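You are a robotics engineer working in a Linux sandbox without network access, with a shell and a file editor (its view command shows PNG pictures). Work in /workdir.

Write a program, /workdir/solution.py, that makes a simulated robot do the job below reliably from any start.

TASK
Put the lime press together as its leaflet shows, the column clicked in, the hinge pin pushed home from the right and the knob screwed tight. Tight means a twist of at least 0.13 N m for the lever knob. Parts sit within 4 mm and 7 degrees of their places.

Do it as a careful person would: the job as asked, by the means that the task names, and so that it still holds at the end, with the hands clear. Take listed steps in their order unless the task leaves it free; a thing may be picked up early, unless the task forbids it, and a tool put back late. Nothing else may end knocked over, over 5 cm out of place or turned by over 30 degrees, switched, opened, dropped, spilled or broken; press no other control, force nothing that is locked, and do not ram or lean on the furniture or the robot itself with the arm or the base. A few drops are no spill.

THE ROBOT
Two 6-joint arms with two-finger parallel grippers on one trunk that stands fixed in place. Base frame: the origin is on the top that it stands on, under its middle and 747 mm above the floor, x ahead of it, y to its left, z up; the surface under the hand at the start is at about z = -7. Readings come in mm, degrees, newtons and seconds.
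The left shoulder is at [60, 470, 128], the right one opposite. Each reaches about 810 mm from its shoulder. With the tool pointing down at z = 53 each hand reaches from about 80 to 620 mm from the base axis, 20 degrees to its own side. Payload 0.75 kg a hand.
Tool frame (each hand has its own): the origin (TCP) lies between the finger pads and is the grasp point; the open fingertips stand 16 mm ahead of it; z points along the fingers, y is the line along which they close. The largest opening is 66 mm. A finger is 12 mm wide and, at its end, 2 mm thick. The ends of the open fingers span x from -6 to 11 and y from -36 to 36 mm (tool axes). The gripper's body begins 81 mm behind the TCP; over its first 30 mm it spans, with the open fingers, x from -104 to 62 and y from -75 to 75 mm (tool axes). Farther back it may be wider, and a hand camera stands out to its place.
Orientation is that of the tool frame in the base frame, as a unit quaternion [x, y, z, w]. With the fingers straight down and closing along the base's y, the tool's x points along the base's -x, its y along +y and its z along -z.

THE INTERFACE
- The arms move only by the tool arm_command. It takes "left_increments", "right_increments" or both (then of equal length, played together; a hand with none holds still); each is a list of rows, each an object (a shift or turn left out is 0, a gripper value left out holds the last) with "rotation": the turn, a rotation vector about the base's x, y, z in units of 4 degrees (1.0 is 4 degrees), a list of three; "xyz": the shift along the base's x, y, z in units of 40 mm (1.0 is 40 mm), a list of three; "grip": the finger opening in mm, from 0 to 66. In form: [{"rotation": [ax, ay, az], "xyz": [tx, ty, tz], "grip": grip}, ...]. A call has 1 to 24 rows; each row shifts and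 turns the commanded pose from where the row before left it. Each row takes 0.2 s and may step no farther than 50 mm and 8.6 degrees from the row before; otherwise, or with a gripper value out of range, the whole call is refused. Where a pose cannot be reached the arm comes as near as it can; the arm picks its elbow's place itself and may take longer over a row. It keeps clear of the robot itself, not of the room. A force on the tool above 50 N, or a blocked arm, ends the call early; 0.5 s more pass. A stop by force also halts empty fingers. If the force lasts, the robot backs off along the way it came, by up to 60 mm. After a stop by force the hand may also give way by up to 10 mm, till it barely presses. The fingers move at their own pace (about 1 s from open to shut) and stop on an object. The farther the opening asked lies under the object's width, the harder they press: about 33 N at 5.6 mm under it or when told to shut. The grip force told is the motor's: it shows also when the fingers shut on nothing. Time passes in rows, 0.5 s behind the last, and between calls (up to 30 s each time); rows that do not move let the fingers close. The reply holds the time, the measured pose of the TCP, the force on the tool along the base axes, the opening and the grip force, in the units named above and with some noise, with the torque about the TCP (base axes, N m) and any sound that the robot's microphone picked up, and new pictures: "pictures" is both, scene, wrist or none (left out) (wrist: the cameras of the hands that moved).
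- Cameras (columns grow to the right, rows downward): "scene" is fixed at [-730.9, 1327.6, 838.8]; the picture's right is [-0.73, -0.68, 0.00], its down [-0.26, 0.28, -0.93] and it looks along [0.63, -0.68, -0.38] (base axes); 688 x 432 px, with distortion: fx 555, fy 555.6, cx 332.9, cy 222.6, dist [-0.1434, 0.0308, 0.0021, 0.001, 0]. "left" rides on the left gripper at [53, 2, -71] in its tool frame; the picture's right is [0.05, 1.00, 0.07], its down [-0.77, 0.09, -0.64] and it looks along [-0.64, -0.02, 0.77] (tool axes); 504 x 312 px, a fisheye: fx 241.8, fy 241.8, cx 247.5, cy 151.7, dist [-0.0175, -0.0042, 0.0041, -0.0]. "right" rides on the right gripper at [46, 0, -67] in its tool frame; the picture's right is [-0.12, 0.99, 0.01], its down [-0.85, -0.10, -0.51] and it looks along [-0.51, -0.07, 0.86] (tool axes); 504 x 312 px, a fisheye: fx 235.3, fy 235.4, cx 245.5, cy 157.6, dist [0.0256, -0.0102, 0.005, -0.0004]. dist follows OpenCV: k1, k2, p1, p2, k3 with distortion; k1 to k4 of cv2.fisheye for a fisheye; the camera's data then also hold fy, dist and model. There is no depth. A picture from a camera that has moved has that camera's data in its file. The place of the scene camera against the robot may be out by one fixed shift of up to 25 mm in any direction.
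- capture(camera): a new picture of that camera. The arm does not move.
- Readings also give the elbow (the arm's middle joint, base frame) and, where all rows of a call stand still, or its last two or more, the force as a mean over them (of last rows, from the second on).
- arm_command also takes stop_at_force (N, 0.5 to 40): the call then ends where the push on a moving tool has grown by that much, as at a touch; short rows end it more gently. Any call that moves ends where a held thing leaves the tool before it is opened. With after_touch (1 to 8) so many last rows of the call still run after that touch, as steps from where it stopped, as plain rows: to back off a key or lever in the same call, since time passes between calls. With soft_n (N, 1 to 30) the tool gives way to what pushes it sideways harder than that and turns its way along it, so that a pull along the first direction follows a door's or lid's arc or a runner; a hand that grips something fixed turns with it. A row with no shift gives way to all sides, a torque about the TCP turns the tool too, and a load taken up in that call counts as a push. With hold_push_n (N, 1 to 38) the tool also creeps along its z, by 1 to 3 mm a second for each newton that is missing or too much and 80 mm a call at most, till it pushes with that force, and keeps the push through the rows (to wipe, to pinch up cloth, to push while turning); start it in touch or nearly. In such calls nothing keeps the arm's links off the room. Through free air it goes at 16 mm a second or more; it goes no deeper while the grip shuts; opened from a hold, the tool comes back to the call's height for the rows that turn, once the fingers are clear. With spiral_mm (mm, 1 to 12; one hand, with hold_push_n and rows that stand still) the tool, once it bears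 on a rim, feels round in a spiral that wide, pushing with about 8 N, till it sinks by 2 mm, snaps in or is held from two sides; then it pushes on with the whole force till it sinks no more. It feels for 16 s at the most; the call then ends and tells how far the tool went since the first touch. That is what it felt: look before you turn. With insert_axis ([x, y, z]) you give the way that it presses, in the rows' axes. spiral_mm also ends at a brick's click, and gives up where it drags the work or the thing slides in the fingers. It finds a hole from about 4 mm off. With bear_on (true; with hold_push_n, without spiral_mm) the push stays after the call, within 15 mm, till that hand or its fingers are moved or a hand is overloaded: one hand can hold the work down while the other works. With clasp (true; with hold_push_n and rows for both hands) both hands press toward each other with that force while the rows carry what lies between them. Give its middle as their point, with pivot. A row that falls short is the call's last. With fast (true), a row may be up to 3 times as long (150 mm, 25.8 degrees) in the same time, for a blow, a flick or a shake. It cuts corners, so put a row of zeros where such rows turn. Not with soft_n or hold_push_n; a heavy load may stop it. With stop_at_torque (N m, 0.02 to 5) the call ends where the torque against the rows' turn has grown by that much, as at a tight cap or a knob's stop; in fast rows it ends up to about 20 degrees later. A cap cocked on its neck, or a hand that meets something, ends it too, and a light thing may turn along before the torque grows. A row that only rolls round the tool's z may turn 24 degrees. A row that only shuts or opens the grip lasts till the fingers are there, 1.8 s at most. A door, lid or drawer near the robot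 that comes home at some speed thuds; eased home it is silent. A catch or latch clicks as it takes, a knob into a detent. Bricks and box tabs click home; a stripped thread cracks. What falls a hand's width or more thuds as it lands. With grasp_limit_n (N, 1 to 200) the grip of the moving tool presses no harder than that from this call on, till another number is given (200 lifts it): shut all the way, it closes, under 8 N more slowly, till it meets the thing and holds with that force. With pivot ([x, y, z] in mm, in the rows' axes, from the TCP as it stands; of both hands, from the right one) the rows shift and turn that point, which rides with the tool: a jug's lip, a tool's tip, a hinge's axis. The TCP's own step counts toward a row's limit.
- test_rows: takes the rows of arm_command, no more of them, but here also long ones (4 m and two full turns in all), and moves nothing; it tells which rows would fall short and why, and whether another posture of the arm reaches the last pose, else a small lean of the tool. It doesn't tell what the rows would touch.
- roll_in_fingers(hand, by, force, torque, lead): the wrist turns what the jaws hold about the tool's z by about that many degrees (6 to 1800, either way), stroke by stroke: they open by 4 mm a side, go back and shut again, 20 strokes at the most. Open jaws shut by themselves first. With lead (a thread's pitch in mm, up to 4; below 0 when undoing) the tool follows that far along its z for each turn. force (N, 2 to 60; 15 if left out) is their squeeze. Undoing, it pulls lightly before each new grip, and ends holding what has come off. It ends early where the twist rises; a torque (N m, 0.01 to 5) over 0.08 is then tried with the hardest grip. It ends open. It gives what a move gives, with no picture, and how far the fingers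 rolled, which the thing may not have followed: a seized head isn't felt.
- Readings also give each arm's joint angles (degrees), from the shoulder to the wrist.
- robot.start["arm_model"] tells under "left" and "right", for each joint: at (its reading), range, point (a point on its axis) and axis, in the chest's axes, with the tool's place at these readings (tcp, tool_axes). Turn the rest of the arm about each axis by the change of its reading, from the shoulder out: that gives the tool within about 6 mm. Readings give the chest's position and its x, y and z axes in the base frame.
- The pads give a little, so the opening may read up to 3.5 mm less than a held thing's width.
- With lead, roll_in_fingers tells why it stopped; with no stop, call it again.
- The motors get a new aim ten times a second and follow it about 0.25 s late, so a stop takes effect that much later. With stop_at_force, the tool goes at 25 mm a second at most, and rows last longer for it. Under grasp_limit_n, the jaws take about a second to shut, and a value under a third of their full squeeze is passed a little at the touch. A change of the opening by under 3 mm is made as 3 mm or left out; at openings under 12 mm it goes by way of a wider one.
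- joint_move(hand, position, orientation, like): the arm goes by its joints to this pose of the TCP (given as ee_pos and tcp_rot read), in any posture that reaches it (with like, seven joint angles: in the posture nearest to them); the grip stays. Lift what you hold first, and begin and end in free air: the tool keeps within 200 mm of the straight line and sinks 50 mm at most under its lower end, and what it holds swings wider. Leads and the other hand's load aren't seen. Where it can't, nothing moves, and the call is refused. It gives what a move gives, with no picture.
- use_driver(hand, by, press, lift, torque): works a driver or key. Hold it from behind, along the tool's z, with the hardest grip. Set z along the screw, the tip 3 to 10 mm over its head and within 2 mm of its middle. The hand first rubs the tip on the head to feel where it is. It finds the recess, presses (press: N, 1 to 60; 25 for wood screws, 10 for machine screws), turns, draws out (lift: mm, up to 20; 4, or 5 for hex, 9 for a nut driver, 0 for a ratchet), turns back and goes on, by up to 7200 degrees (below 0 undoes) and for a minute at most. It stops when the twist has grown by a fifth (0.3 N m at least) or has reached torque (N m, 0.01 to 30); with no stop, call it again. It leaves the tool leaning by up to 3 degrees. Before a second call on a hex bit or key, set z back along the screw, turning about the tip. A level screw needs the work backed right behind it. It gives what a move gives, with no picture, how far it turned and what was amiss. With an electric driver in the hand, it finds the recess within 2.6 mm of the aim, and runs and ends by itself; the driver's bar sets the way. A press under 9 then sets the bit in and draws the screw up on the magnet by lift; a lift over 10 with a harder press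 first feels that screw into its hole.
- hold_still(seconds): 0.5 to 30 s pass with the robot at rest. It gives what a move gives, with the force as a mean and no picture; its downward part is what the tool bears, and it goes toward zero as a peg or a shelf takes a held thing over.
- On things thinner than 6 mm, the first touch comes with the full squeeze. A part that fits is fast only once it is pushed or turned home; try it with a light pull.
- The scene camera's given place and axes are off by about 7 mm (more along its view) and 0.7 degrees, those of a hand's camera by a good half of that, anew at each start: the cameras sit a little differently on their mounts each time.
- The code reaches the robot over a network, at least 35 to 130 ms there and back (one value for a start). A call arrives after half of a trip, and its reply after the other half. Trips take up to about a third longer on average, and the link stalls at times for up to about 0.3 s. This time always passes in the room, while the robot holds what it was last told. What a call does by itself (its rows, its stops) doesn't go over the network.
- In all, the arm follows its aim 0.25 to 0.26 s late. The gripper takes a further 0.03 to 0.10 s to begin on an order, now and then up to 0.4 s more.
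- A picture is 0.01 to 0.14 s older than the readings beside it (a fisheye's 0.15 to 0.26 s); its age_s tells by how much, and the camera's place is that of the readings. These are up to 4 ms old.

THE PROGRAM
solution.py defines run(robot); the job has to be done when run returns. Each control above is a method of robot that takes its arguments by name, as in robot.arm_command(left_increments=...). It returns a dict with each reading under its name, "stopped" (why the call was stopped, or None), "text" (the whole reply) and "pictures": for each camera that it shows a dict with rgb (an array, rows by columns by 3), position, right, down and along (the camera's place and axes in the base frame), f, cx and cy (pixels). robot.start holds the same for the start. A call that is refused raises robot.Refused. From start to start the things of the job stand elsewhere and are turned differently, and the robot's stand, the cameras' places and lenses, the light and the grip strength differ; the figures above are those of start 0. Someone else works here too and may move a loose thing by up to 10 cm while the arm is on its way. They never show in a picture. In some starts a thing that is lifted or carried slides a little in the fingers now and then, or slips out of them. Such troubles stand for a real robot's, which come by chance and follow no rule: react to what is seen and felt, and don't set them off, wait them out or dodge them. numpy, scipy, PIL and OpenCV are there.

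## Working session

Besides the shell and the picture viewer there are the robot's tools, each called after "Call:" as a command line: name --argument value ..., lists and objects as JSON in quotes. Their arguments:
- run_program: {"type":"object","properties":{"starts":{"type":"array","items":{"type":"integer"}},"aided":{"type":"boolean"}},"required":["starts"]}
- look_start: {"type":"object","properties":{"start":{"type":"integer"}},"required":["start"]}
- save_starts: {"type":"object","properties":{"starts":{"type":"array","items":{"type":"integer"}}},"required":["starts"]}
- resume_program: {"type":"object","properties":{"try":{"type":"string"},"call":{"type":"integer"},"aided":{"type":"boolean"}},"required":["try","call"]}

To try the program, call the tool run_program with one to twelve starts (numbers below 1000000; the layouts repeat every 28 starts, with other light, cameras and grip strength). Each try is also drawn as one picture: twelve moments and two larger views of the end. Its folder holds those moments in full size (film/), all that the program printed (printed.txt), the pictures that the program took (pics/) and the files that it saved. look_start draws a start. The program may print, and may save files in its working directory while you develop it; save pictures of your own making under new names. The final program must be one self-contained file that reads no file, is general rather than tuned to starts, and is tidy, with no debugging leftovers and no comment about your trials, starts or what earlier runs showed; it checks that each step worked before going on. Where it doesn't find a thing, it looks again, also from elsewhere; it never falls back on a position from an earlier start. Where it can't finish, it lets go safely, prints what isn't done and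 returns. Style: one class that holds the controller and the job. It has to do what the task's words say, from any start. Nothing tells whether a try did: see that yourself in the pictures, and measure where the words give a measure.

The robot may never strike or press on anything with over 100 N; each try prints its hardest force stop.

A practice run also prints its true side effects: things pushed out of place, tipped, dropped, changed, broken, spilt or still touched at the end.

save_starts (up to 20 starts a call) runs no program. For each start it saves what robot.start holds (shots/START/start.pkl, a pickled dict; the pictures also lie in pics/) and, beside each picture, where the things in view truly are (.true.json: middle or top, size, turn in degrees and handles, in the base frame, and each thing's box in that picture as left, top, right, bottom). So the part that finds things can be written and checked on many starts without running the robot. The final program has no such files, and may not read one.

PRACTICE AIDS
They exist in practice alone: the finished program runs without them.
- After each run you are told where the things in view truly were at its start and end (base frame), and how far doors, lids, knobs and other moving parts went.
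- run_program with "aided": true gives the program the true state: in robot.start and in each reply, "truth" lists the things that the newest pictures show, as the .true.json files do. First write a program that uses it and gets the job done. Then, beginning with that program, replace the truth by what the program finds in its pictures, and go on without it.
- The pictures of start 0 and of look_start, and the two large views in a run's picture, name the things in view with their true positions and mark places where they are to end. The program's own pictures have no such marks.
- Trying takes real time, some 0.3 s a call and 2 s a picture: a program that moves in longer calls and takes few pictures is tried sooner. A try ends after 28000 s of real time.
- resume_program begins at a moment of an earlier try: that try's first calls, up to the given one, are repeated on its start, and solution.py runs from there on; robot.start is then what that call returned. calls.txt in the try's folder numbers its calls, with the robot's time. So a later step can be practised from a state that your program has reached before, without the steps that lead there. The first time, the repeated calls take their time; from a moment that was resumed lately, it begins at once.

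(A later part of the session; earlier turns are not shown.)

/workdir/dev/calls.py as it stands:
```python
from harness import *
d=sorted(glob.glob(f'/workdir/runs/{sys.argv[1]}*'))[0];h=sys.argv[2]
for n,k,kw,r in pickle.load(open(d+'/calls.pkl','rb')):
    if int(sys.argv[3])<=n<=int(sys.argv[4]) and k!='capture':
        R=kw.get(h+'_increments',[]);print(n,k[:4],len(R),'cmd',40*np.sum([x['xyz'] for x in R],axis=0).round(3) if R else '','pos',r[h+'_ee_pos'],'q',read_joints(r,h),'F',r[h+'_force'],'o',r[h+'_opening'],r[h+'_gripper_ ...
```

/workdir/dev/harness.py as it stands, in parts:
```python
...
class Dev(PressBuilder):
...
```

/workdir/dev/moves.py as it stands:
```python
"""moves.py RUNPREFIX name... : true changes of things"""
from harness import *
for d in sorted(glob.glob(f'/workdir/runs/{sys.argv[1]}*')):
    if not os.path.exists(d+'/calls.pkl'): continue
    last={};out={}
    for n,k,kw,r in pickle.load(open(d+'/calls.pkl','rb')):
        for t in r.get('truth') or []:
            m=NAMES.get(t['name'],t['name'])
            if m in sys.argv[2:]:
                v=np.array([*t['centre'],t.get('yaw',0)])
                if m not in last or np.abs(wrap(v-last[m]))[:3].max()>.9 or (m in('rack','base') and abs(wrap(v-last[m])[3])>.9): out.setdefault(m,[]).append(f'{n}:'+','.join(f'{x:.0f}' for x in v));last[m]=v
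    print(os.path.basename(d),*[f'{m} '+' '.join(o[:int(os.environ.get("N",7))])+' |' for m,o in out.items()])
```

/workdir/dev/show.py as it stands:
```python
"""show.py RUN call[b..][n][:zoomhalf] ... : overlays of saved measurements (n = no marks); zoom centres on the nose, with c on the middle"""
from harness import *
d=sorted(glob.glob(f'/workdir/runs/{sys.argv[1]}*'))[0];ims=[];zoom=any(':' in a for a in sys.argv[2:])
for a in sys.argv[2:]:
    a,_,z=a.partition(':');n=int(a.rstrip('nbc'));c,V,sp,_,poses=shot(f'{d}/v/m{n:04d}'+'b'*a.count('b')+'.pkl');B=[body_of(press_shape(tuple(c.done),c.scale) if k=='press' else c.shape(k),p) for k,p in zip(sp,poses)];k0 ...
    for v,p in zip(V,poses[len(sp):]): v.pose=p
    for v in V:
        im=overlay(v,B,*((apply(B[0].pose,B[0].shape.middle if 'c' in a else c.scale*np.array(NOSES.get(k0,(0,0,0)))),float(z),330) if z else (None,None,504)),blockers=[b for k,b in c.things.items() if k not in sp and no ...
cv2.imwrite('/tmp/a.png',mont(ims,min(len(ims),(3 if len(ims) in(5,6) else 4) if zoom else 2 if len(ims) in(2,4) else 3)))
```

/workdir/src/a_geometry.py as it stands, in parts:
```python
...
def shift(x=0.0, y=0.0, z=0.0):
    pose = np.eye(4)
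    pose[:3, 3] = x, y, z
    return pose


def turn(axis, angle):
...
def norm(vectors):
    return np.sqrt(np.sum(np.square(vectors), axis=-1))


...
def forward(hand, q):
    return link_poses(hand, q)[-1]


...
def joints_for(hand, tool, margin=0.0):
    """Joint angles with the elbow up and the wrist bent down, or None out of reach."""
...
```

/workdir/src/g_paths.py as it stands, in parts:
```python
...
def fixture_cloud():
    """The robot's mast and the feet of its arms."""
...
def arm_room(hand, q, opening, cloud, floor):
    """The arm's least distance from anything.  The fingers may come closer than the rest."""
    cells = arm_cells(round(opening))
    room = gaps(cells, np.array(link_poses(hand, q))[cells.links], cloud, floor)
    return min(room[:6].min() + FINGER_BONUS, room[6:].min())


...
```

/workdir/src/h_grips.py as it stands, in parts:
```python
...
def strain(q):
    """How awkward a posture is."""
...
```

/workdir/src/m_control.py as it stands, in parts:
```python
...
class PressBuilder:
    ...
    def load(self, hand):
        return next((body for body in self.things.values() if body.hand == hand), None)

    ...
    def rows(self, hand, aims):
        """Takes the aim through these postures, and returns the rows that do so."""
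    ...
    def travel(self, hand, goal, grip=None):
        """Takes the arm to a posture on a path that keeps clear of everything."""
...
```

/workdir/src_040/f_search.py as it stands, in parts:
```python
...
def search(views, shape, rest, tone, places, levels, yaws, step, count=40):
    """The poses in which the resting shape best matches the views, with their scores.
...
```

```bash
cd /workdir/dev && ./sm 041 70 | cut -c1-900
```

```text
041_start29: scale 0.9 table -1.0 bas61 hol71 hea65 lea73 rac69 col69 lev62 cup64 f|site [232.6 51.8] -85.7 ['head'] 11 20.1|182 HEARD snap|col187|191 !! the cup isn't where it was.|cup273|hol354|fun411|con465|spr544|hea615|lev677|pin770|kno937|937 !! The lime press is put together.|== end call 938 t 1190.0 cpu 95|
041_start34: scale 1.0 table -5.3 bas72 hol67 hea63 lea71 rac63 col67 lev59 cup58 f|site [280.5 38.1] -74.9 ['knob'] 11 23.2|196 HEARD snap|col201|cup249|hol373|fun430|con484|495 !! the fingers have missed the spring.|509 !! the spring isn't where it was.|523 !! the spring isn't where it was.|537 !! the spring isn't where it was.|551 !! the spring isn't where it was.|565 !! Giving up, as the spring isn't where it was. Not fitted: spring|== end call 566 t 740.5 cpu 86|
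041_start37: scale 1.0 table -1.3 bas57 hol70 hea64 lea78 rac65 col70 lev55 cup67 f|site [245.2 -76.4] -55.2 ['knob'] 6 19.5|213 HEARD snap|col218|cup269|hol354|fun409|con466|spr544|hea617|lev680|pin767|kno963|963 !! The lime press is put together.|== end call 964 t 1196.7 cpu 107|
041_start39: scale 1.0 table -2.2 bas73 hol68 hea65 lea73 rac70 col73 lev59 cup62 f|site [305.1 -5.9] -59.7 [] 12 16.9|58 !! the base isn't where it was.|site [305.7 7.3] -77.8 [] 12 14.9|217 HEARD snap|col222|cup270|hol355|fun409|con466|spr559|hea648|lev711|pin801|kno967|967 !! The lime press is put together.|== end call 968 t 1281.9 cpu 122|
041_start40: scale 0.9 table -2.2 bas44 hol69 hea61 lea65 rac65 col64 lev60 cup61 f|site [300.5 -56.9] -73.3 [] 12 14.6|163 HEARD snap|col168|cup217|321 !! the holder jams on the column.|hol533|fun585|con640|spr731|hea862|lev939|pin1029|kno1202|1202 !! The lime press is put together.|== end call 1203 t 1462.8 cpu 108|
041_start42: scale 1.0 table -6.4 bas58 hol72 hea63 lea72 rac70 col70 lev64 cup67 f|site [374.0 -5.1] -93.9 [] 1 13.1|123 HEARD snap|col128|cup178|hol266|fun320|con375|spr474|529 STOPr it sank|639 STOPr it sank|674 !! the head catches on the column.|945 !! the head catches on the column.|1060 STOPr it sank|hea1098|lev1159|1235 !! the pin isn't home.|1246 !! the pin isn't home.|1256 !! the pin isn't home.|1266 !! the pin isn't home.|1276 !! the pin isn't home.|1286 !! Giving up, as the pin isn't home. Not fitted: pin, knob|== end call 1288 t 1681.3 cpu 121|
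```

View /workdir/runs/041_start39/film.png

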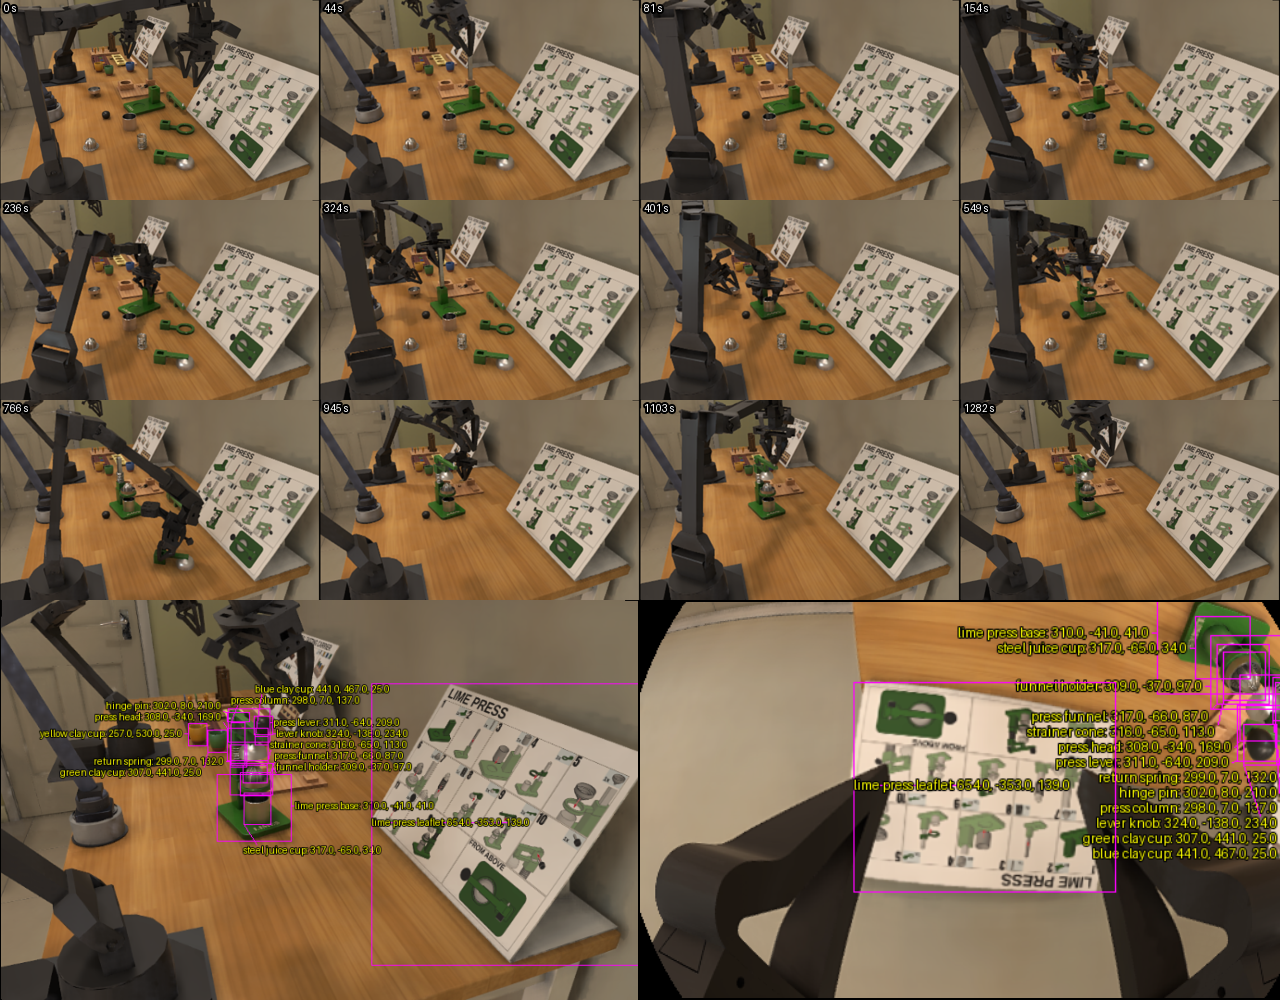

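```bash
cd /workdir/dev && ./lg 041_start39 711 | cut -c1-130 | grep -v " grip "; ./lg 041_start42 1159 1246 | cut -c1-130
```

```text
711 m2 press s0.60/388 [-.6 1.1 .4 0 -.1 -.1]
711 m4 lever s0.60/299 [.6 -.9 0 1 -.1 .3]
711 ## fitted lever 711
711 # grasp pin left c1.6 [-4 0 19 0 180 0]
716 m2 pin s0.54/58 [.1 2.6 .2 -.1 .2 3.6]
721 adv .5 n4 [.7 0 -.5] r0.1 F [-3 2 1]
725 m7 pin s0.56/53 [-.5 -.1 .5 0 -.1 0]
728 m1 pin s0.65/53 [.1 -.3 -.2 0 0 .1]
733 m2 press s0.59/632 [.8 -1.7 1.4 -.1 0 .5]
736 adv .1 n2 [0 0 -1.4] r0.3 F [4 -7 2]
743 m1 pin s0.67/94 [.4 -.2 -.1 0 .7 .1]
743 m pin s0.67/95 [.2 0 -.3 0 .2 0] press s0.58/1166 [-.2 0 -.7 .1 0 0]
743 m pin s0.66/96 [.1 .1 -.2 0 -.2 -.1] lever s0.63/516 [-.2 .1 -1.2 1 .1 -.2]
747 adv .5 n4 [-.4 -.6 .6] r0.1 F [6 -7 2]
751 m pin s0.63/58 [-.5 .1 .3 0 -.9 -.1] lever s0.63/350 [.8 .3 .4 .2 -.9 .2]
755 adv .9 n4 [-.8 -.6 -.2] r0.4 F [5 -7 1]
759 m pin s0.66/55 [.2 0 -.5 0 -1.8 0] lever s0.62/337 [0 .3 0 .1 -.2 .2]
770 adv .8 n9 [1 -.6 -.4] r0.2 F [-4 -3 0]
781 m pin s0.74/36 [-.1 .2 .1 0 -.2 -.1] lever s0.61/287 [3.7 .6 .2 .4 1 2.1]
790 m lever s0.59/177 [.2 -1.3 .8 -.4 .4 .1] pin s0.68/45 [1.1 -1.5 -.5 .1 -.6 1]
795 adv -3.1 n5 [.9 .8 3.1] r0.1 F [3 -3 3]
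801 ## fitted pin 801
801 # grasp knob right c1.6 [0 0 26 0 180 0]
806 m1 knob s0.77/43 [-.4 1.5 -1.2 .2 .2 -.1]
811 adv -1.0 n4 [.5 .5 1] r0.1 F [0 2 2]
815 m1 knob s0.81/43 [1.8 .8 -.9 .1 .8 0]
819 m1 knob s0.77/44 [-.5 -.2 .4 0 -.1 0]
824 m2 press s0.49/613 [.8 1.3 .6 -.2 .2 0]
828 adv -3.0 n3 [-1.2 1.1 3] r0.5 F [7 8 4]
835 m1 knob s0.78/85 [-.1 0 .1 0 .5 0]
835 m knob s0.68/84 [-.6 -.1 .6 0 -.6 0] press s0.50/878 [-.1 .2 -.8 0 .2 0]
835 m knob s0.58/85 [.2 -.1 0 0 -.6 0] lever s0.56/462 [.9 .2 0 1.1 -.2 -.4]
843 adv .7 n8 [0 -.2 -.7] r0.2 F [5 6 3]
848 adv 5.5 n5 [.3 .1 -5.6] r0.3 F [0 0 8]
857 m knob s0.79/63 [1.8 1.2 3.8 0 0 0]
860 m knob s0.79/61 [0 0 .1 0 0 0]
870 stroke [.03 0 .05 -.01 .06 .04]
874 m knob s0.78/60 [1.4 .5 -.9 0 0 0]
877 m knob s0.78/60 [-.3 -.3 0 0 0 0]
886 stroke [.04 .04 .03 .04 .04 .04]
890 m knob s0.79/61 [1.2 -.1 -.8 0 0 0]
899 stroke [.04 .02 .04 .03 .04 .05]
903 m knob s0.77/60 [-2.6 -.9 -1.4 0 0 0]
912 stroke [.09 .03 .01 .01 .06 .06]
916 m knob s0.78/59 [-2.9 -.9 -.8 0 0 0]
919 m knob s0.79/59 [-.4 -.1 -.4 0 0 0]
929 stroke [.03 -.02 .02 .05 .07 .05]
933 m knob s0.77/60 [-1.9 -.1 -1 0 0 0]
940 stroke [.01 .04 .03 .14]
944 m knob s0.79/60 [-4.9 -.7 -.9 0 0 0]
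947 m knob s0.80/62 [-.2 -.2 .2 0 0 0]
963 stroke [.12 .13 .11 .2 .23 .21 .2 .24 .19 .23 .26 .32]
967 ## fitted knob 967
967 !! The lime press is put together.
== end call 968 t 1281.9 cpu 122
1159 m1 press s0.60/239 [-.4 .2 -.2 0 0 -.1]
1159 m1 lever s0.65/338 [1.2 -.1 .1 .8 -.9 .1]
1159 ## fitted lever 1159
1159 # grasp pin left c2.0 [-5 0 20 0 180 0]
1163 m1 pin s0.62/55 [.9 .2 -1.3 .9 .6 2.1]
1169 adv -.2 n5 [-.6 .2 .3] r0.3 F [-2 1 2]
1170 grip 17.2 32.8
1173 m1 pin s0.69/49 [-.5 .2 -.2 -.1 .6 0]
1177 m1 pin s0.75/50 [.4 .1 -.5 0 -1.1 0]
1182 m2 press s0.53/669 [-1 .4 -.5 -.1 .2 .1]
1186 adv -.7 n3 [.7 -.1 -.2] r0.2 F [9 -8 2]
1193 m1 pin s0.72/97 [.2 0 -.2 0 .7 0]
1193 m pin s0.70/96 [.3 -.1 -.3 0 .6 0] press s0.54/1178 [0 .4 .2 0 .1 -.2]
1193 m pin s0.69/97 [-.4 .1 .4 0 -.7 0] lever s0.58/478 [.4 .4 -1.7 1.4 -.2 .1]
1196 adv .7 n3 [-.6 .8 .9] r0.1 F [8 -7 2]
1200 m pin s0.73/67 [0 -.4 0 0 -.5 .2] lever s0.63/329 [-.1 -.2 0 0 -.5 .1]
1206 adv .2 n6 [-.2 -.4 0] r0.2 F [10 -8 1]
1210 m pin s0.72/60 [.1 0 -.2 0 -.6 0] lever s0.61/328 [-.1 0 .3 -.1 0 .6]
1211 grip .0 24.0
1217 adv .2 n4 [.2 -.3 .2] r0.3 F [-2 -6 0]
1229 m pin s0.72/39 [.4 .1 -.5 0 -.3 -.1] lever s0.61/230 [.6 -.3 0 0 .3 -.8]
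1235 !! Trying again, as the pin isn't home.
1246 m2 press s0.58/1155 [1.1 -1.6 -1.5 .2 .1 -.7]
1246 m6 pin s0.51/10 [-2.6 -3.7 .1 -.1 -1.1 1]
1246 !! Trying again, as the pin isn't home.
```

```bash
cd /workdir/dev && for k in 29 37 40; do ./lg 041_start$k | grep stroke | tail -n 2 | tr '\n' ' '; ./lg 041_start$k | grep -c stroke; done; ./lg 041_start34 484 523 | cut -c1-130; echo; ./lg 041_start40 235 325 | cut -c1-130; echo;  ./lg 041_start42 495 600 | cut -c1-130
```

```text
923 stroke [.03 .02 .03 .04 .23] 933 stroke [.24 .37 .43] 7
937 stroke [0 .03 .01 .04 .02 .14] 959 stroke [.21 .15 .19 .25 .18 .2 .26 .33 .35 .38 .35 .32] 6
1176 stroke [.01 .03 -.03 .02 0 .22] 1198 stroke [.1 .32 .33 .26 .31 .27 .26 .24 .25 .28 .3 .3] 7
484 m2 press s0.57/744 [-.3 -.3 .4 .1 -.1 -.2]
484 m4 cone s0.58/70 [-.3 .5 -.7 .6 1 0]
484 ## fitted cone 484
484 # grasp spring right c1.3 [-5 0 40 0 140 0]
488 m1 spring s0.60/67 [-.8 .3 -1.3 -.6 .2 -1.2]
491 adv 57.7 n2 [2.4 -41.5 -40.7] r4.6 F [0 2 -1]
495 !! Trying again, as the fingers have missed the spring.
505 m2 press s0.58/806 [1.8 .8 -.6 -.1 .1 -.4]
505 m13 spring s0.54/115 [57.8 470 225.7 2.2 -1.9 3]
505 # grasp spring right c0.6 [-5 0 40 0 140 0]
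509 m2NO spring s0.36/76 [2.4 1.8 -1.3 -.7 .6 3.3]
509 !! Trying again, as the spring isn't where it was.
519 m2 press s0.58/770 [.4 -.4 -.6 -.1 .1 0]
519 m13 spring s0.52/98 [.5 .9 -.5 -3.4 -2.7 -.6]
519 # grasp spring left c0.6 [-5 0 40 0 140 0]
523 m2NO spring s0.38/69 [4.7 -8.5 2.3 .6 -.5 .6]
523 !! Trying again, as the spring isn't where it was.

238 m1 press s0.63/194 [-1.1 -1.1 0 0 -.1 .7]
241 adv .9 n2 [0 -.2 -.9] r0.3 F [0 0 2]
248 m1 holder s0.61/435 [-.2 0 0 .1 -.2 -.1]
248 m holder s0.61/436 [0 0 0 0 0 0] press s0.65/352 [2.4 2.3 .7 -.1 -.1 .2]
248 m holder s0.61/435 [.1 0 -.1 0 .1 0] column s0.70/139 [.3 .5 -.2 .2 -.4 -.2]
263 adv -1.1 n15 [-.3 -.3 1.1] r0.5 F [0 0 2]
265 adv 102.2 n2 [1.3 -.5 -102.1] r1.0 F [0 -5 14]
268 adv 119.7 n3 [1.2 .5 -119.7] r0.1 F [-3 -8 13]
271 adv .9 n2 [.5 .4 .9] r0.3 F [0 -1 -4]
275 m1 holder s0.63/349 [.1 0 .1 0 .1 .1]
275 m holder s0.63/350 [0 0 0 0 0 0] press s0.66/146 [-1.3 .5 .4 0 0 -.1]
275 m holder s0.63/350 [0 0 0 0 .1 0] column s0.68/59 [.1 0 0 .1 0 -.1]
280 adv 101.3 n5 [-.6 -.4 -101.2] r0.6 F [0 -4 14]
282 adv 119.1 n2 [-.6 .1 -119.1] r0.4 F [0 -3 16]
286 adv .5 n3 [-.3 .2 .5] r0.3 F [2 2 -3]
290 m1 holder s0.63/350 [0 0 0 0 .1 0]
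290 m holder s0.63/351 [0 0 0 0 0 0] press s0.66/147 [-1 .6 .2 0 0 -.1]
290 m holder s0.63/349 [.1 0 0 0 .1 0] column s0.68/60 [.1 .1 0 .2 -.1 -.1]
296 adv 101.0 n6 [-1.1 1.3 -100.9] r0.4 F [-3 -5 12]
297 adv 119.1 n1 [-1 1.3 -119] r0.5 F [-2 -5 18]
300 adv .4 n2 [-.9 1 .4] r0.3 F [-3 -1 -5]
304 m1 holder s0.62/351 [-.1 0 0 0 -.1 0]
304 m holder s0.62/351 [0 0 0 0 0 0] press s0.67/147 [-.4 -.1 .3 0 0 0]
304 m holder s0.62/350 [.1 0 0 0 .1 0] column s0.67/60 [0 .1 0 .1 -.1 -.1]
312 adv 100.6 n8 [-1.6 .8 -100.6] r0.5 F [0 -4 13]
314 adv 118.6 n2 [-1.4 .9 -118.6] r0.5 F [0 -4 16]
317 adv .8 n2 [-1 1.1 .8] r0.1 F [0 1 -4]
321 m1 holder s0.62/351 [-.1 0 0 0 0 0]
321 m holder s0.63/349 [0 0 0 0 0 0] press s0.67/145 [-.2 .1 .1 0 0 .3]
321 m holder s0.62/349 [.1 0 0 0 .1 0] column s0.67/59 [.2 .1 0 .1 -.1 0]
321 !! Trying again, as the holder jams on the column.

496 m2 press s0.60/160 [-.2 -2.5 -.6 0 0 .5]
498 adv -.2 n1 [-.2 -1 .2] r0.3 F [9 8 -1]
505 m1 head s0.67/302 [0 0 0 0 -.1 .1]
505 m head s0.66/303 [0 0 0 0 0 0] press s0.58/305 [1.1 2.1 1.4 0 0 -.1]
505 m head s0.66/303 [0 .1 0 0 0 -.1] column s0.60/104 [-.4 .7 .3 -.1 .2 .6]
517 adv 6.2 n12 [.3 -.6 -6.2] r0.2 F [1 1 -2]
521 adv .6 n3 [.2 .6 .6] r0.3 F [-2 -3 -7]
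525 m1 head s0.65/226 [0 -.1 -.1 0 0 0]
525 m head s0.66/221 [0 0 0 0 0 0] press s0.60/135 [1.8 -.8 -1.2 0 0 -1.5]
525 m head s0.66/221 [0 0 0 0 -.1 0] column s0.70/43 [.7 -.4 -.2 -.3 .1 -.5]
528 adv 13.0 n3 [2.5 -1.6 -13] r0.7 F [5 8 -1]
529 STOPPED stopped in row 2 (right hand): it sank and bears again, or is held from two sides; the commanded pose is now the measu
534 m1 head s0.66/226 [-.1 0 .2 .1 .1 0]
534 m head s0.66/227 [0 0 0 0 0 0] press s0.60/132 [1.1 .4 -.5 0 0 -.1]
534 m head s0.66/221 [-.1 .1 0 0 0 -.1] column s0.70/39 [0 -.5 0 -.2 0 -.5]
536 adv -4.5 n1 [4.5 3.8 -4.5] r1.5 F [-6 -6 -8]
540 m1 head s0.64/223 [.1 -.1 -.2 0 -.1 .1]
540 m head s0.64/223 [0 0 0 0 0 0] press s0.60/145 [1 -.1 -.3 0 0 -.2]
540 m head s0.65/218 [-.1 .1 .1 -.1 0 -.1] column s0.71/51 [-.1 -.6 .2 -.3 .1 -.5]
547 adv 13.7 n7 [.4 1.3 -13.7] r0.3 F [0 -1 0]
553 m1 head s0.64/224 [.2 -.1 -.2 0 -.2 .1]
553 m head s0.64/224 [0 0 0 0 0 0] press s0.59/140 [-.4 -.4 -.3 0 0 0]
553 m head s0.64/225 [-.1 .1 0 0 0 -.1] column s0.71/47 [.5 -.7 -.1 -.3 .1 -.5]
561 adv 3.3 n7 [1 .5 3.3] r0.4 F [0 -1 -8]
565 m1 head s0.65/226 [0 -.1 .1 0 .1 0]
565 m head s0.65/226 [0 0 0 0 0 0] press s0.59/140 [.2 .1 .1 0 0 -.1]
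565 m head s0.65/221 [0 .1 .1 -.1 0 -.1] column s0.71/48 [.5 -.8 .1 -.3 .1 -.5]
570 adv 13.9 n5 [-.4 .8 -13.9] r0.5 F [7 6 -1]
576 m1 head s0.68/226 [0 -.1 -.1 .1 -.2 .1]
576 m head s0.68/226 [0 0 0 0 0 0] press s0.59/140 [0 -.1 0 0 0 0]
576 m head s0.68/226 [-.1 .1 .1 0 0 -.1] column s0.71/48 [.4 -.5 0 -.4 .1 -.5]
584 adv 3.4 n7 [-.1 -1.9 3.4] r0.4 F [7 9 -1]
588 m1 head s0.67/228 [0 0 0 0 0 .1]
588 m head s0.67/228 [0 0 0 0 0 0] press s0.58/140 [.5 -.3 -.2 0 0 0]
588 m head s0.67/228 [0 .1 .1 0 0 -.1] column s0.71/48 [.5 -.6 .1 -.3 .1 -.5]
592 adv 14.3 n4 [.4 .8 -14.3] r0.2 F [-5 -7 -5]
598 m1 head s0.68/227 [.1 -.1 -.1 .1 -.1 0]
598 m head s0.68/227 [0 0 0 0 0 0] press s0.58/140 [.1 -.2 0 0 0 -.1]
598 m head s0.67/226 [0 .1 .1 0 0 -.1] column s0.71/48 [.6 -.3 0 -.3 .1 -.5]
```

```bash
cd /workdir/dev && python calls.py 041_start34 right 485 492 | cut -c1-150; python calls.py 041_start42 right 506 547 | grep arm_ | cut -c1-140 | sed 's/arm_ //;s/  */ /g'; python show.py 041_start34 505bc:60 509c:60 523c:60
```

```text
485 arm_ 0 cmd  pos [302.9, -44.0, 150.5] q [59.79 22.63 73.68  1.31 77.45  6.05] F [0.4, 1.0, -2.3] o 65.5 0.2 
486 arm_ 24 cmd [-118.16 -368.48  -99.88] pos [193.1, -385.8, 74.8] q [ 60.69  -9.03 141.01 -22.36  80.1  145.6 ] F [2.8, 4.1, -0.1] o 65.5 0.1 
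487 hold 0 cmd  pos [193.0, -385.9, 74.3] q [ 60.7   -9.06 141.12 -22.38  79.94 145.81] F [2.4, 4.8, -0.3] o 65.5 0.0 
489 arm_ 3 cmd [0. 0. 0.] pos [193.2, -385.9, 74.5] q [ 60.7   -9.14 141.13 -22.43  79.94 145.92] F [2.0, 3.8, -0.6] o 39.5 0.0 
490 arm_ 3 cmd [ -8.52 -20.84  -4.56] pos [188.1, -398.9, 72.2] q [ 60.7  -10.31 143.63 -23.02  79.82 151.08] F [1.4, 2.6, -1.2] o 39.5 0.1 
491 arm_ 2 cmd [ -4.44 -16.48  -9.72] pos [188.2, -398.8, 72.2] q [ 60.7  -10.3  143.62 -23.03  79.82 151.08] F [0.2, 2.2, -0.8] o 39.5 0.0 
492 arm_ 3 cmd [ 7.8  24.44 11.24] pos [195.1, -377.5, 81.0] q [ 60.85 -10.31 139.68 -21.71  80.4  143.31] F [-0.4, -3.5, -1.3] o 39.5 0.2 
506 1 cmd [ 4.4 3.16 -10.36] pos [370.3, -13.2, 267.7] q [ 47.79 20. 62.61 24.3 69.68 -41.75] F [-6.2, -7.1, -8.9] o 31.0 33
507 1 cmd [ 3.08 1.92 -1.4 ] pos [373.3, -11.5, 267.7] q [ 47.75 20.61 61.68 24.04 69.79 -41.4 ] F [-7.0, -6.4, -8.6] o 31.0 32.8 
508 1 cmd [-0.44 0.92 -1.24] pos [373.2, -10.0, 265.3] q [ 47.72 21.29 61.01 24.4 70.41 -41.57] F [-7.2, -6.8, -7.8] o 31.0 33.0 
509 1 cmd [-1.48 -3.08 7.12] pos [374.8, -9.5, 264.7] q [ 47.69 21.3 61.18 24.32 69.87 -42.01] F [6.7, 6.8, -0.9] o 31.0 32.9 
510 1 cmd [-1.84 -0.96 -1.12] pos [374.3, -10.5, 258.0] q [ 47.69 21.12 62.6 24.32 69.1 -42.17] F [9.0, 8.3, -1.1] o 31.0 33.2 
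511 1 cmd [-1.4 0.32 -1.36] pos [373.7, -11.3, 257.5] q [ 47.7 20.86 63.11 24.31 68.81 -42.09] F [8.6, 9.3, -1.3] o 31.0 33.2 
512 1 cmd [-0.28 0.4 -1.52] pos [374.2, -10.7, 255.7] q [ 47.74 20.79 63.6 24.3 68.19 -42.31] F [8.2, 8.7, -1.1] o 31.0 32.4 
513 1 cmd [-0.72 0.12 -1.52] pos [373.7, -11.4, 255.0] q [ 47.74 20.61 64. 24.32 68.01 -42.41] F [8.0, 9.3, -2.1] o 31.0 32.4 
514 1 cmd [ 0.6 1.64 -6.36] pos [373.1, -10.8, 252.6] q [ 47.86 20.58 64.51 24.31 67.53 -42.5 ] F [7.2, 7.4, -0.6] o 31.0 33.2 
515 1 cmd [ 1.2 -0.24 -2.8 ] pos [372.4, -10.8, 252.5] q [ 47.81 20.56 64.59 24.61 67.61 -42.98] F [0.4, 1.1, -6.4] o 31.0 33.4 
516 1 cmd [ 1.64 0.64 -5.24] pos [372.4, -10.7, 252.6] q [ 47.81 20.56 64.58 24.63 67.59 -42.79] F [2.0, 1.1, -3.0] o 31.0 33.0 
517 1 cmd [ 1.12 0.28 -3.08] pos [373.0, -10.1, 252.3] q [ 47.83 20.56 64.7 24.63 67.21 -42.8 ] F [0.9, 0.7, -2.1] o 31.0 33.3 
518 1 cmd [-1.48 -2. 9.72] pos [372.9, -11.0, 251.7] q [ 47.8 20.57 64.69 24.52 67.5 -42.81] F [2.0, 1.2, -5.7] o 31.0 33.1 
519 1 cmd [0.36 0.28 1.76] pos [372.4, -11.9, 252.4] q [ 47.75 20.55 64.52 24.5 67.92 -42.68] F [-2.0, -2.4, -9.4] o 31.0 32.7 
520 1 cmd [-0.04 -0.08 3.48] pos [372.7, -11.5, 255.4] q [ 47.76 20.56 63.99 24.41 68.2 -42.17] F [-2.4, -2.7, -7.5] o 31.0 32.8 
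521 1 cmd [ 0.4 0.44 -0. ] pos [373.0, -11.4, 256.7] q [ 47.74 20.55 63.81 24.44 68.23 -42.09] F [-1.8, -2.7, -7.4] o 31.0 33.2 
526 1 cmd [ 1.32 -1.96 4.32] pos [374.6, -10.3, 257.3] q [ 48.14 20.56 63.58 23.09 67.69 -39.91] F [4.9, 6.4, -2.9] o 31.0 32.7 
527 1 cmd [ 3.76 -2.96 -1.56] pos [374.6, -10.3, 257.3] q [ 48.14 20.5 63.69 23.11 67.59 -40.31] F [4.9, 9.3, -0.5] o 31.0 33.3 
528 1 cmd [ 2.2 -1.84 -1.56] pos [374.5, -10.7, 257.2] q [ 48.11 19.95 64.77 23.33 66.49 -40.17] F [4.9, 7.5, -1.1] o 31.0 32.5 
529 2 cmd [0. 0. 0.] pos [372.6, -10.0, 251.2] q [ 48.2 18.9 67.99 24.32 63.39 -41.38] F [0.7, 0.8, 0.7] o 31.0 33.2 stopped in r
530 2 cmd [ 1.4 -5.76 17.72] pos [372.5, -10.4, 251.3] q [ 48.17 18.38 69. 24.6 62.3 -42.05] F [6.2, 9.6, -0.9] o 31.0 33.0 
535 1 cmd [-0.08 -0.44 0.04] pos [372.2, -11.0, 251.2] q [ 48.14 17.87 70. 24.91 61.33 -42.71] F [5.9, 8.2, 0.0] o 31.0 33.0 
536 1 cmd [ 1.08 1.28 -2.08] pos [372.8, -16.1, 260.9] q [ 47.94 17.92 67.48 23.44 64.67 -40.21] F [-5.8, -6.3, -8.4] o 31.0 33.6 
541 1 cmd [ 6.56 1.4 -1.48] pos [379.9, -16.2, 259.6] q [ 47.5 20.09 63.77 22.48 67.78 -38.9 ] F [-6.2, -7.8, -8.5] o 31.0 32.8 
542 1 cmd [-2.4 5.08 -0.56] pos [377.8, -12.2, 260.0] q [ 47.96 20.48 63.14 22.44 67.8 -38.98] F [-4.6, -5.4, -6.1] o 31.0 33.2 
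543 1 cmd [-0.56 -5. 6.8 ] pos [380.5, -12.1, 258.0] q [ 47.71 20.52 63.62 22.72 66.99 -39.47] F [6.8, 7.8, -1.2] o 31.0 33.2 
544 1 cmd [-2.84 -0.76 -0.16] pos [379.9, -12.8, 257.7] q [ 47.6 20.39 63.91 23.1 67. -39.8 ] F [4.1, 4.9, -2.9] o 31.0 32.8 
545 1 cmd [-1.28 -0.48 -1.8 ] pos [379.2, -13.7, 257.4] q [ 47.65 20.19 64.2 22.89 66.99 -39.5 ] F [8.2, 8.6, 1.4] o 31.0 32.7 
546 1 cmd [ 0. 1.04 -4.96] pos [378.7, -14.1, 257.4] q [ 47.71 19.84 64.8 22.82 66.48 -39.43] F [2.1, 2.5, -2.1] o 31.0 32.8 
547 1 cmd [ 0.88 2.28 -7.24] pos [378.1, -14.4, 257.6] q [ 47.78 19.83 64.68 22.61 66.78 -39.39] F [-0.5, -0.6, -0.1] o 31.0 32.9 
```

View /tmp/a.png

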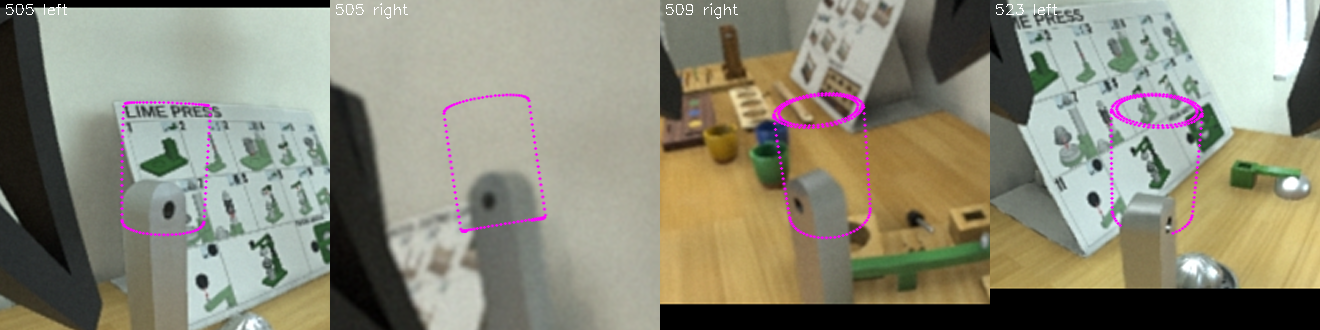

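```bash
cd /workdir/dev && N=60 python moves.py 041_start42 column | cut -c1-900; python show.py 041_start42 505bb:45 553bb:45 588bb:45; grep -E "^ *49[01]" ../runs/041_start34/calls.txt | cut -c1-300
```

```text
041_start42 column 5:443,213,91,-84 68:442,214,148,-84 71:372,-4,194,176 80:373,-4,184,177 132:372,-4,139,177 1069:370,-4,139,177 |
490 594.7 s arm_command
491 595.4 s arm_command
```

View /tmp/a.png

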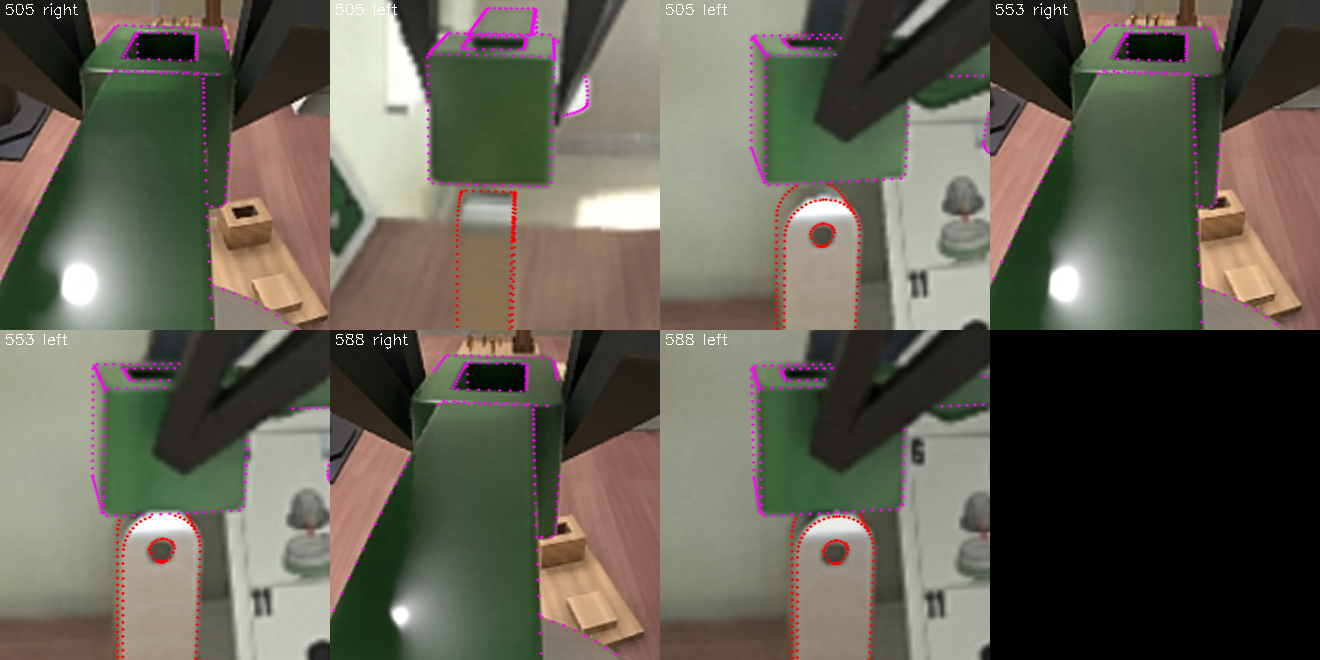

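```bash
cd /workdir/dev && cat > ../solution.py <<'E'
import sys; sys.path.insert(0,'/workdir/dev')
from harness import *
def run(robot):
    c=Dev(robot);R=np.random.default_rng(1);out=[];h='right'
    c.travel('left',PARKED['left']);c.travel(h,PARKED[h])
    while len(out)<420:
        if len(out)<300: r,a=R.uniform(110,260),R.uniform(-20,100);p=SHOULDER[h]+[r*np.cos(np.radians(a)),r*np.sin(np.radians(a)),0]
        else: p=np.array([R.uniform(-40,200),R.uniform(-220,100),0])
        p[2]=R.uniform(15,110)
        T=shift(*p)@turn('z',R.uniform(0,360))@turn('y',-R.uniform(-10,50))@DOWN;q=joints_for(h,T,4)
        if strain(q)>20: continue
        aim=c.aim[h].copy();rows=c.rows(h,list(np.linspace(aim,q,21)[1:]));c.aim[h]=aim
        try: t=robot.test_rows(right_increments=rows)
        except robot.Refused as e: t={'text':'REFUSED '+str(e)}
        out.append((q,t['text']))
    pickle.dump(out,open('self.pkl','wb'))
E
```

```text
(no output)
```

Call:
resume_program --try "041_start34" --call 1 --aided true

```text
start 34: the program crashed; ended at 4 s after 0 calls; force stops 0; side effects: none; picture: runs/042_start34/film.png
truly, at the start (base frame, mm): lime press base middle [344.0, -84.0, 35.0], turned -85.0 degrees; steel juice cup middle [193.0, -68.0, 17.0], turned 150.0 degrees; funnel holder middle [272.0, -248.0, 5.0], turned -93.0 degrees; press funnel middle [549.0, 165.0, 11.0], turned 99.0 degrees; strainer cone middle [10.0, -181.0, 10.0], turned -119.0 degrees; return spring middle [195.0, -443.0, 14.0], turned 80.0 degrees; press head middle [335.0, -363.0, 8.0], turned -87.0 degrees; press lever middle [393.0, 144.0, 26.0], turned 68.0 degrees; hinge pin middle [459.0, 215.0, 4.0], turned 87.0 degrees; press column middle [489.0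, 165.0, 85.0], turned 70.0 degrees; lever knob middle [239.0, 48.0, 7.0], turned -89.0 degrees; press parts rack middle [409.0, 151.0, 12.0], turned -110.0 degrees; lime press leaflet middle [561.0, -326.0, 125.0], turned -91.0 degrees; green clay cup middle [341.0, 409.0, 19.0], turned -128.0 degrees
truly, at the end (base frame, mm): lime press base middle [344.0, -84.0, 35.0], turned -85.0 degrees; steel juice cup middle [193.0, -68.0, 17.0], turned 150.0 degrees; funnel holder middle [272.0, -248.0, 5.0], turned -93.0 degrees; press funnel middle [549.0, 165.0, 11.0], turned 99.0 degrees; strainer cone middle [10.0, -181.0, 10.0], turned -119.0 degrees; return spring middle [195.0, -443.0, 14.0], turned 80.0 degrees; press head middle [335.0, -363.0, 8.0], turned -87.0 degrees; press lever middle [393.0, 144.0, 26.0], turned 68.0 degrees; hinge pin middle [459.0, 215.0, 4.0], turned 87.0 degrees; press column middle [489.0, 165.0, 85.0], turned 70.0 degrees; lever knob middle [239.0, 48.0, 7.0], turned -89.0 degrees; lime press leaflet middle [561.0, -326.0, 125.0], turned -91.0 degrees; green clay cup middle [341.0, 409.0, 19.0], turned -128.0 degrees; yellow clay cup middle [287.0, 520.0, 19.0], turned -100.0 degrees; blue clay cup middle [366.0, 493.0, 19.0], turned -119.0 degrees
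Traceback (most recent call last):
  File "solution.py", line 4, in run
    c=Dev(robot);R=np.random.default_rng(1);out=[];h='right'
  File "/workdir/dev/harness.py", line 23, in __init__
    if state is None: super().__init__(Spy(robot))
                      ~~~~~~~~~~~~~~~~^^^^^^^^^^^^
  File "SRC", line 1199, in __init__
    self.mount = {hand: inverse(read_tool(self.reply, hand)) @ camera_pose(self.reply["pictures"][hand])
                                                                           ~~~~~~~~~~~~~~~~~~~~~~^^^^^^
KeyError: 'left'
```

```bash
cd /workdir/dev && python - <<'E'
from harness import *
import re,collections
O=pickle.load(open(glob.glob('../runs/042*/self.pkl')[0],'rb'))
C=collections.Counter(re.sub(r'[-\d.]+','#',t)[:230] for q,t in O)
for k,v in C.most_common(5): print(v,k)
print([t for q,t in O if 'itself' in t or 'own' in t][:1])
E
```

```text
Traceback (most recent call last):
  File "<stdin>", line 3, in <module>
IndexError: list index out of range
```

```bash
cd /workdir && sed -i "s#c=Dev(robot);#c=Dev(robot,'/workdir/runs/041_start34/state_survey.pkl');#" solution.py && grep -m1 "== survey" runs/041_start34/log.txt
```

```text
== survey call 54 t 86.8 cpu 40
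```

Call:
resume_program --try "041_start34" --call 54 --aided true

```text
start 34: the program ran to its end; ended at 116 s after 421 calls; force stops 0; side effects: none; picture: runs/043_start34/film.png
truly, at the start (base frame, mm): lime press base middle [344.0, -84.0, 35.0], turned -85.0 degrees; steel juice cup middle [193.0, -68.0, 17.0], turned 150.0 degrees; funnel holder middle [272.0, -248.0, 5.0], turned -93.0 degrees; press funnel middle [549.0, 165.0, 11.0], turned 99.0 degrees; strainer cone middle [10.0, -181.0, 10.0], turned -119.0 degrees; return spring middle [195.0, -443.0, 14.0], turned 80.0 degrees; press head middle [335.0, -363.0, 8.0], turned -87.0 degrees; press lever middle [393.0, 144.0, 26.0], turned 68.0 degrees; hinge pin middle [459.0, 215.0, 4.0], turned 87.0 degrees; press column middle [489.0, 165.0, 85.0], turned 70.0 degrees; lever knob middle [239.0, 48.0, 7.0], turned -89.0 degrees; press parts rack middle [409.0, 151.0, 12.0], turned -110.0 degrees; lime press leaflet middle [561.0, -326.0, 125.0], turned -91.0 degrees; green clay cup middle [341.0, 409.0, 19.0], turned -128.0 degrees
truly, at the end (base frame, mm): lime press base middle [344.0, -84.0, 35.0], turned -85.0 degrees; steel juice cup middle [193.0, -68.0, 17.0], turned 150.0 degrees; funnel holder middle [272.0, -248.0, 5.0], turned -93.0 degrees; press funnel middle [549.0, 165.0, 11.0], turned 99.0 degrees; strainer cone middle [10.0, -181.0, 10.0], turned -119.0 degrees; return spring middle [195.0, -443.0, 14.0], turned 80.0 degrees; press head middle [335.0, -363.0, 8.0], turned -87.0 degrees; press lever middle [393.0, 144.0, 26.0], turned 68.0 degrees; hinge pin middle [459.0, 215.0, 4.0], turned 87.0 degrees; press column middle [489.0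, 165.0, 85.0], turned 70.0 degrees; lever knob middle [239.0, 48.0, 7.0], turned -89.0 degrees; green clay cup middle [341.0, 409.0, 19.0], turned -128.0 degrees; yellow clay cup middle [287.0, 520.0, 19.0], turned -100.0 degrees; blue clay cup middle [366.0, 493.0, 19.0], turned -119.0 degrees; lime press leaflet middle [561.0, -326.0, 125.0], turned -91.0 degrees; press parts rack middle [409.0, 151.0, 12.0], turned -110.0 degrees
```

```bash
cd /workdir/dev && python - <<'E'
from harness import *
import re,collections
O=pickle.load(open(glob.glob('../runs/043*/self.pkl')[0],'rb'))
C=collections.Counter(re.sub(r'[-\d.]+','#',t)[:330] for q,t in O)
for k,v in C.most_common(4): print(v,k)
E
```

```text
303 every row is in reach
43 right hand would fall short: row # (row #: the arm would meet the robot's body; short by # mm and # degrees; no clear posture reaches the last pose from here; it does with the tool turned by [#, #, #] degrees about the base axes)
28 right hand would fall short: row #, # (row #: the arm would meet the robot's body; short by # mm and # degrees; no clear posture reaches the last pose from here)
19 right hand would fall short: row #, #, # (row #: the arm would meet the robot's body; short by # mm and # degrees; no clear posture reaches the last pose from here)
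```

```bash
cd /workdir/dev && cat > t15.py <<'E'
from harness import *
import re
O=pickle.load(open(glob.glob('../runs/043*/self.pkl')[0],'rb'));h='right'
bad=np.array([bool(re.search(r'short: row [\d, ]*20',t)) for q,t in O]);T=np.array([forward(h,q) for q,t in O])
print(bad[:300].sum(),bad[300:].sum(),sum('REFUSED' in t for q,t in O))
F=np.ascontiguousarray(fixture_cloud().T)
room=np.array([arm_room(h,q,50,F,-100) for q,t in O])
for nm,S,cen in (('foot',slice(0,300),SHOULDER[h]),('mast',slice(300,420),np.zeros(3))):
    b=bad[S];print(nm,'room bad max',np.sort(room[S][b])[-8:],'ok min',np.sort(room[S][~b])[:5])
    res=[]
    for back in range(-10,160,10):
      for dx in (-40,-20,0,20):
        for cz in range(-60,160,20):
          for ox in (-40,-20,0,20):
            P=np.array([T[S]@np.array([dx*k,0,-back*k,1.]) for k in (1,)])[...,:3]
            d=norm(P-[cen[0]+ox,cen[1],cz]).min(0);th=d[b].max() if b.any() else 0;res.append(((d[~b]<th).sum(),back,dx,cz,ox,round(th)))
    print(sorted(res)[:4])
im=np.full((300,900,3),255,np.uint8)
for t,b in list(zip(T,bad))[:300]:
    for k,back in enumerate((0,60,110)):
        p=t[:3,3]-back*t[:3,2];r=norm(p[:2]-SHOULDER[h][:2]);cv2.circle(im,(int(300*k+r-20),int(280-p[2])),2,(0,0,255) if b else (0,160,0),-1)
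im2=np.full((300,900,3),255,np.uint8)
for t,b in zip(T,bad): cv2.circle(im2,(int(300-t[1,3]),int(260-.8*t[0,3])),2,(0,0,255) if b else (0,160,0),-1)
cv2.imwrite('/tmp/a.png',np.vstack([im,im2]))
E
python t15.py
```

```text
85 32 0
foot room bad max [39.17 39.4  40.   40.   40.   40.   40.   40.  ] ok min [11.4  20.94 23.23 23.73 23.85]
[(np.int64(30), 80, -20, 60, 20, 181), (np.int64(31), 30, 0, -20, 0, 202), (np.int64(32), 40, 0, 20, 0, 187), (np.int64(32), 50, 0, 20, 20, 183)]
mast room bad max [-10.52 -10.16  -9.26  -9.24  -7.17  -6.44   1.64   5.21] ok min [-13.24  -8.05  -7.19  -1.45   0.27]
[(np.int64(2), 90, -20, 100, -40, 136), (np.int64(2), 100, -20, 100, -40, 140), (np.int64(2), 100, -20, 120, -40, 131), (np.int64(2), 100, -20, 120, -20, 116)]
```

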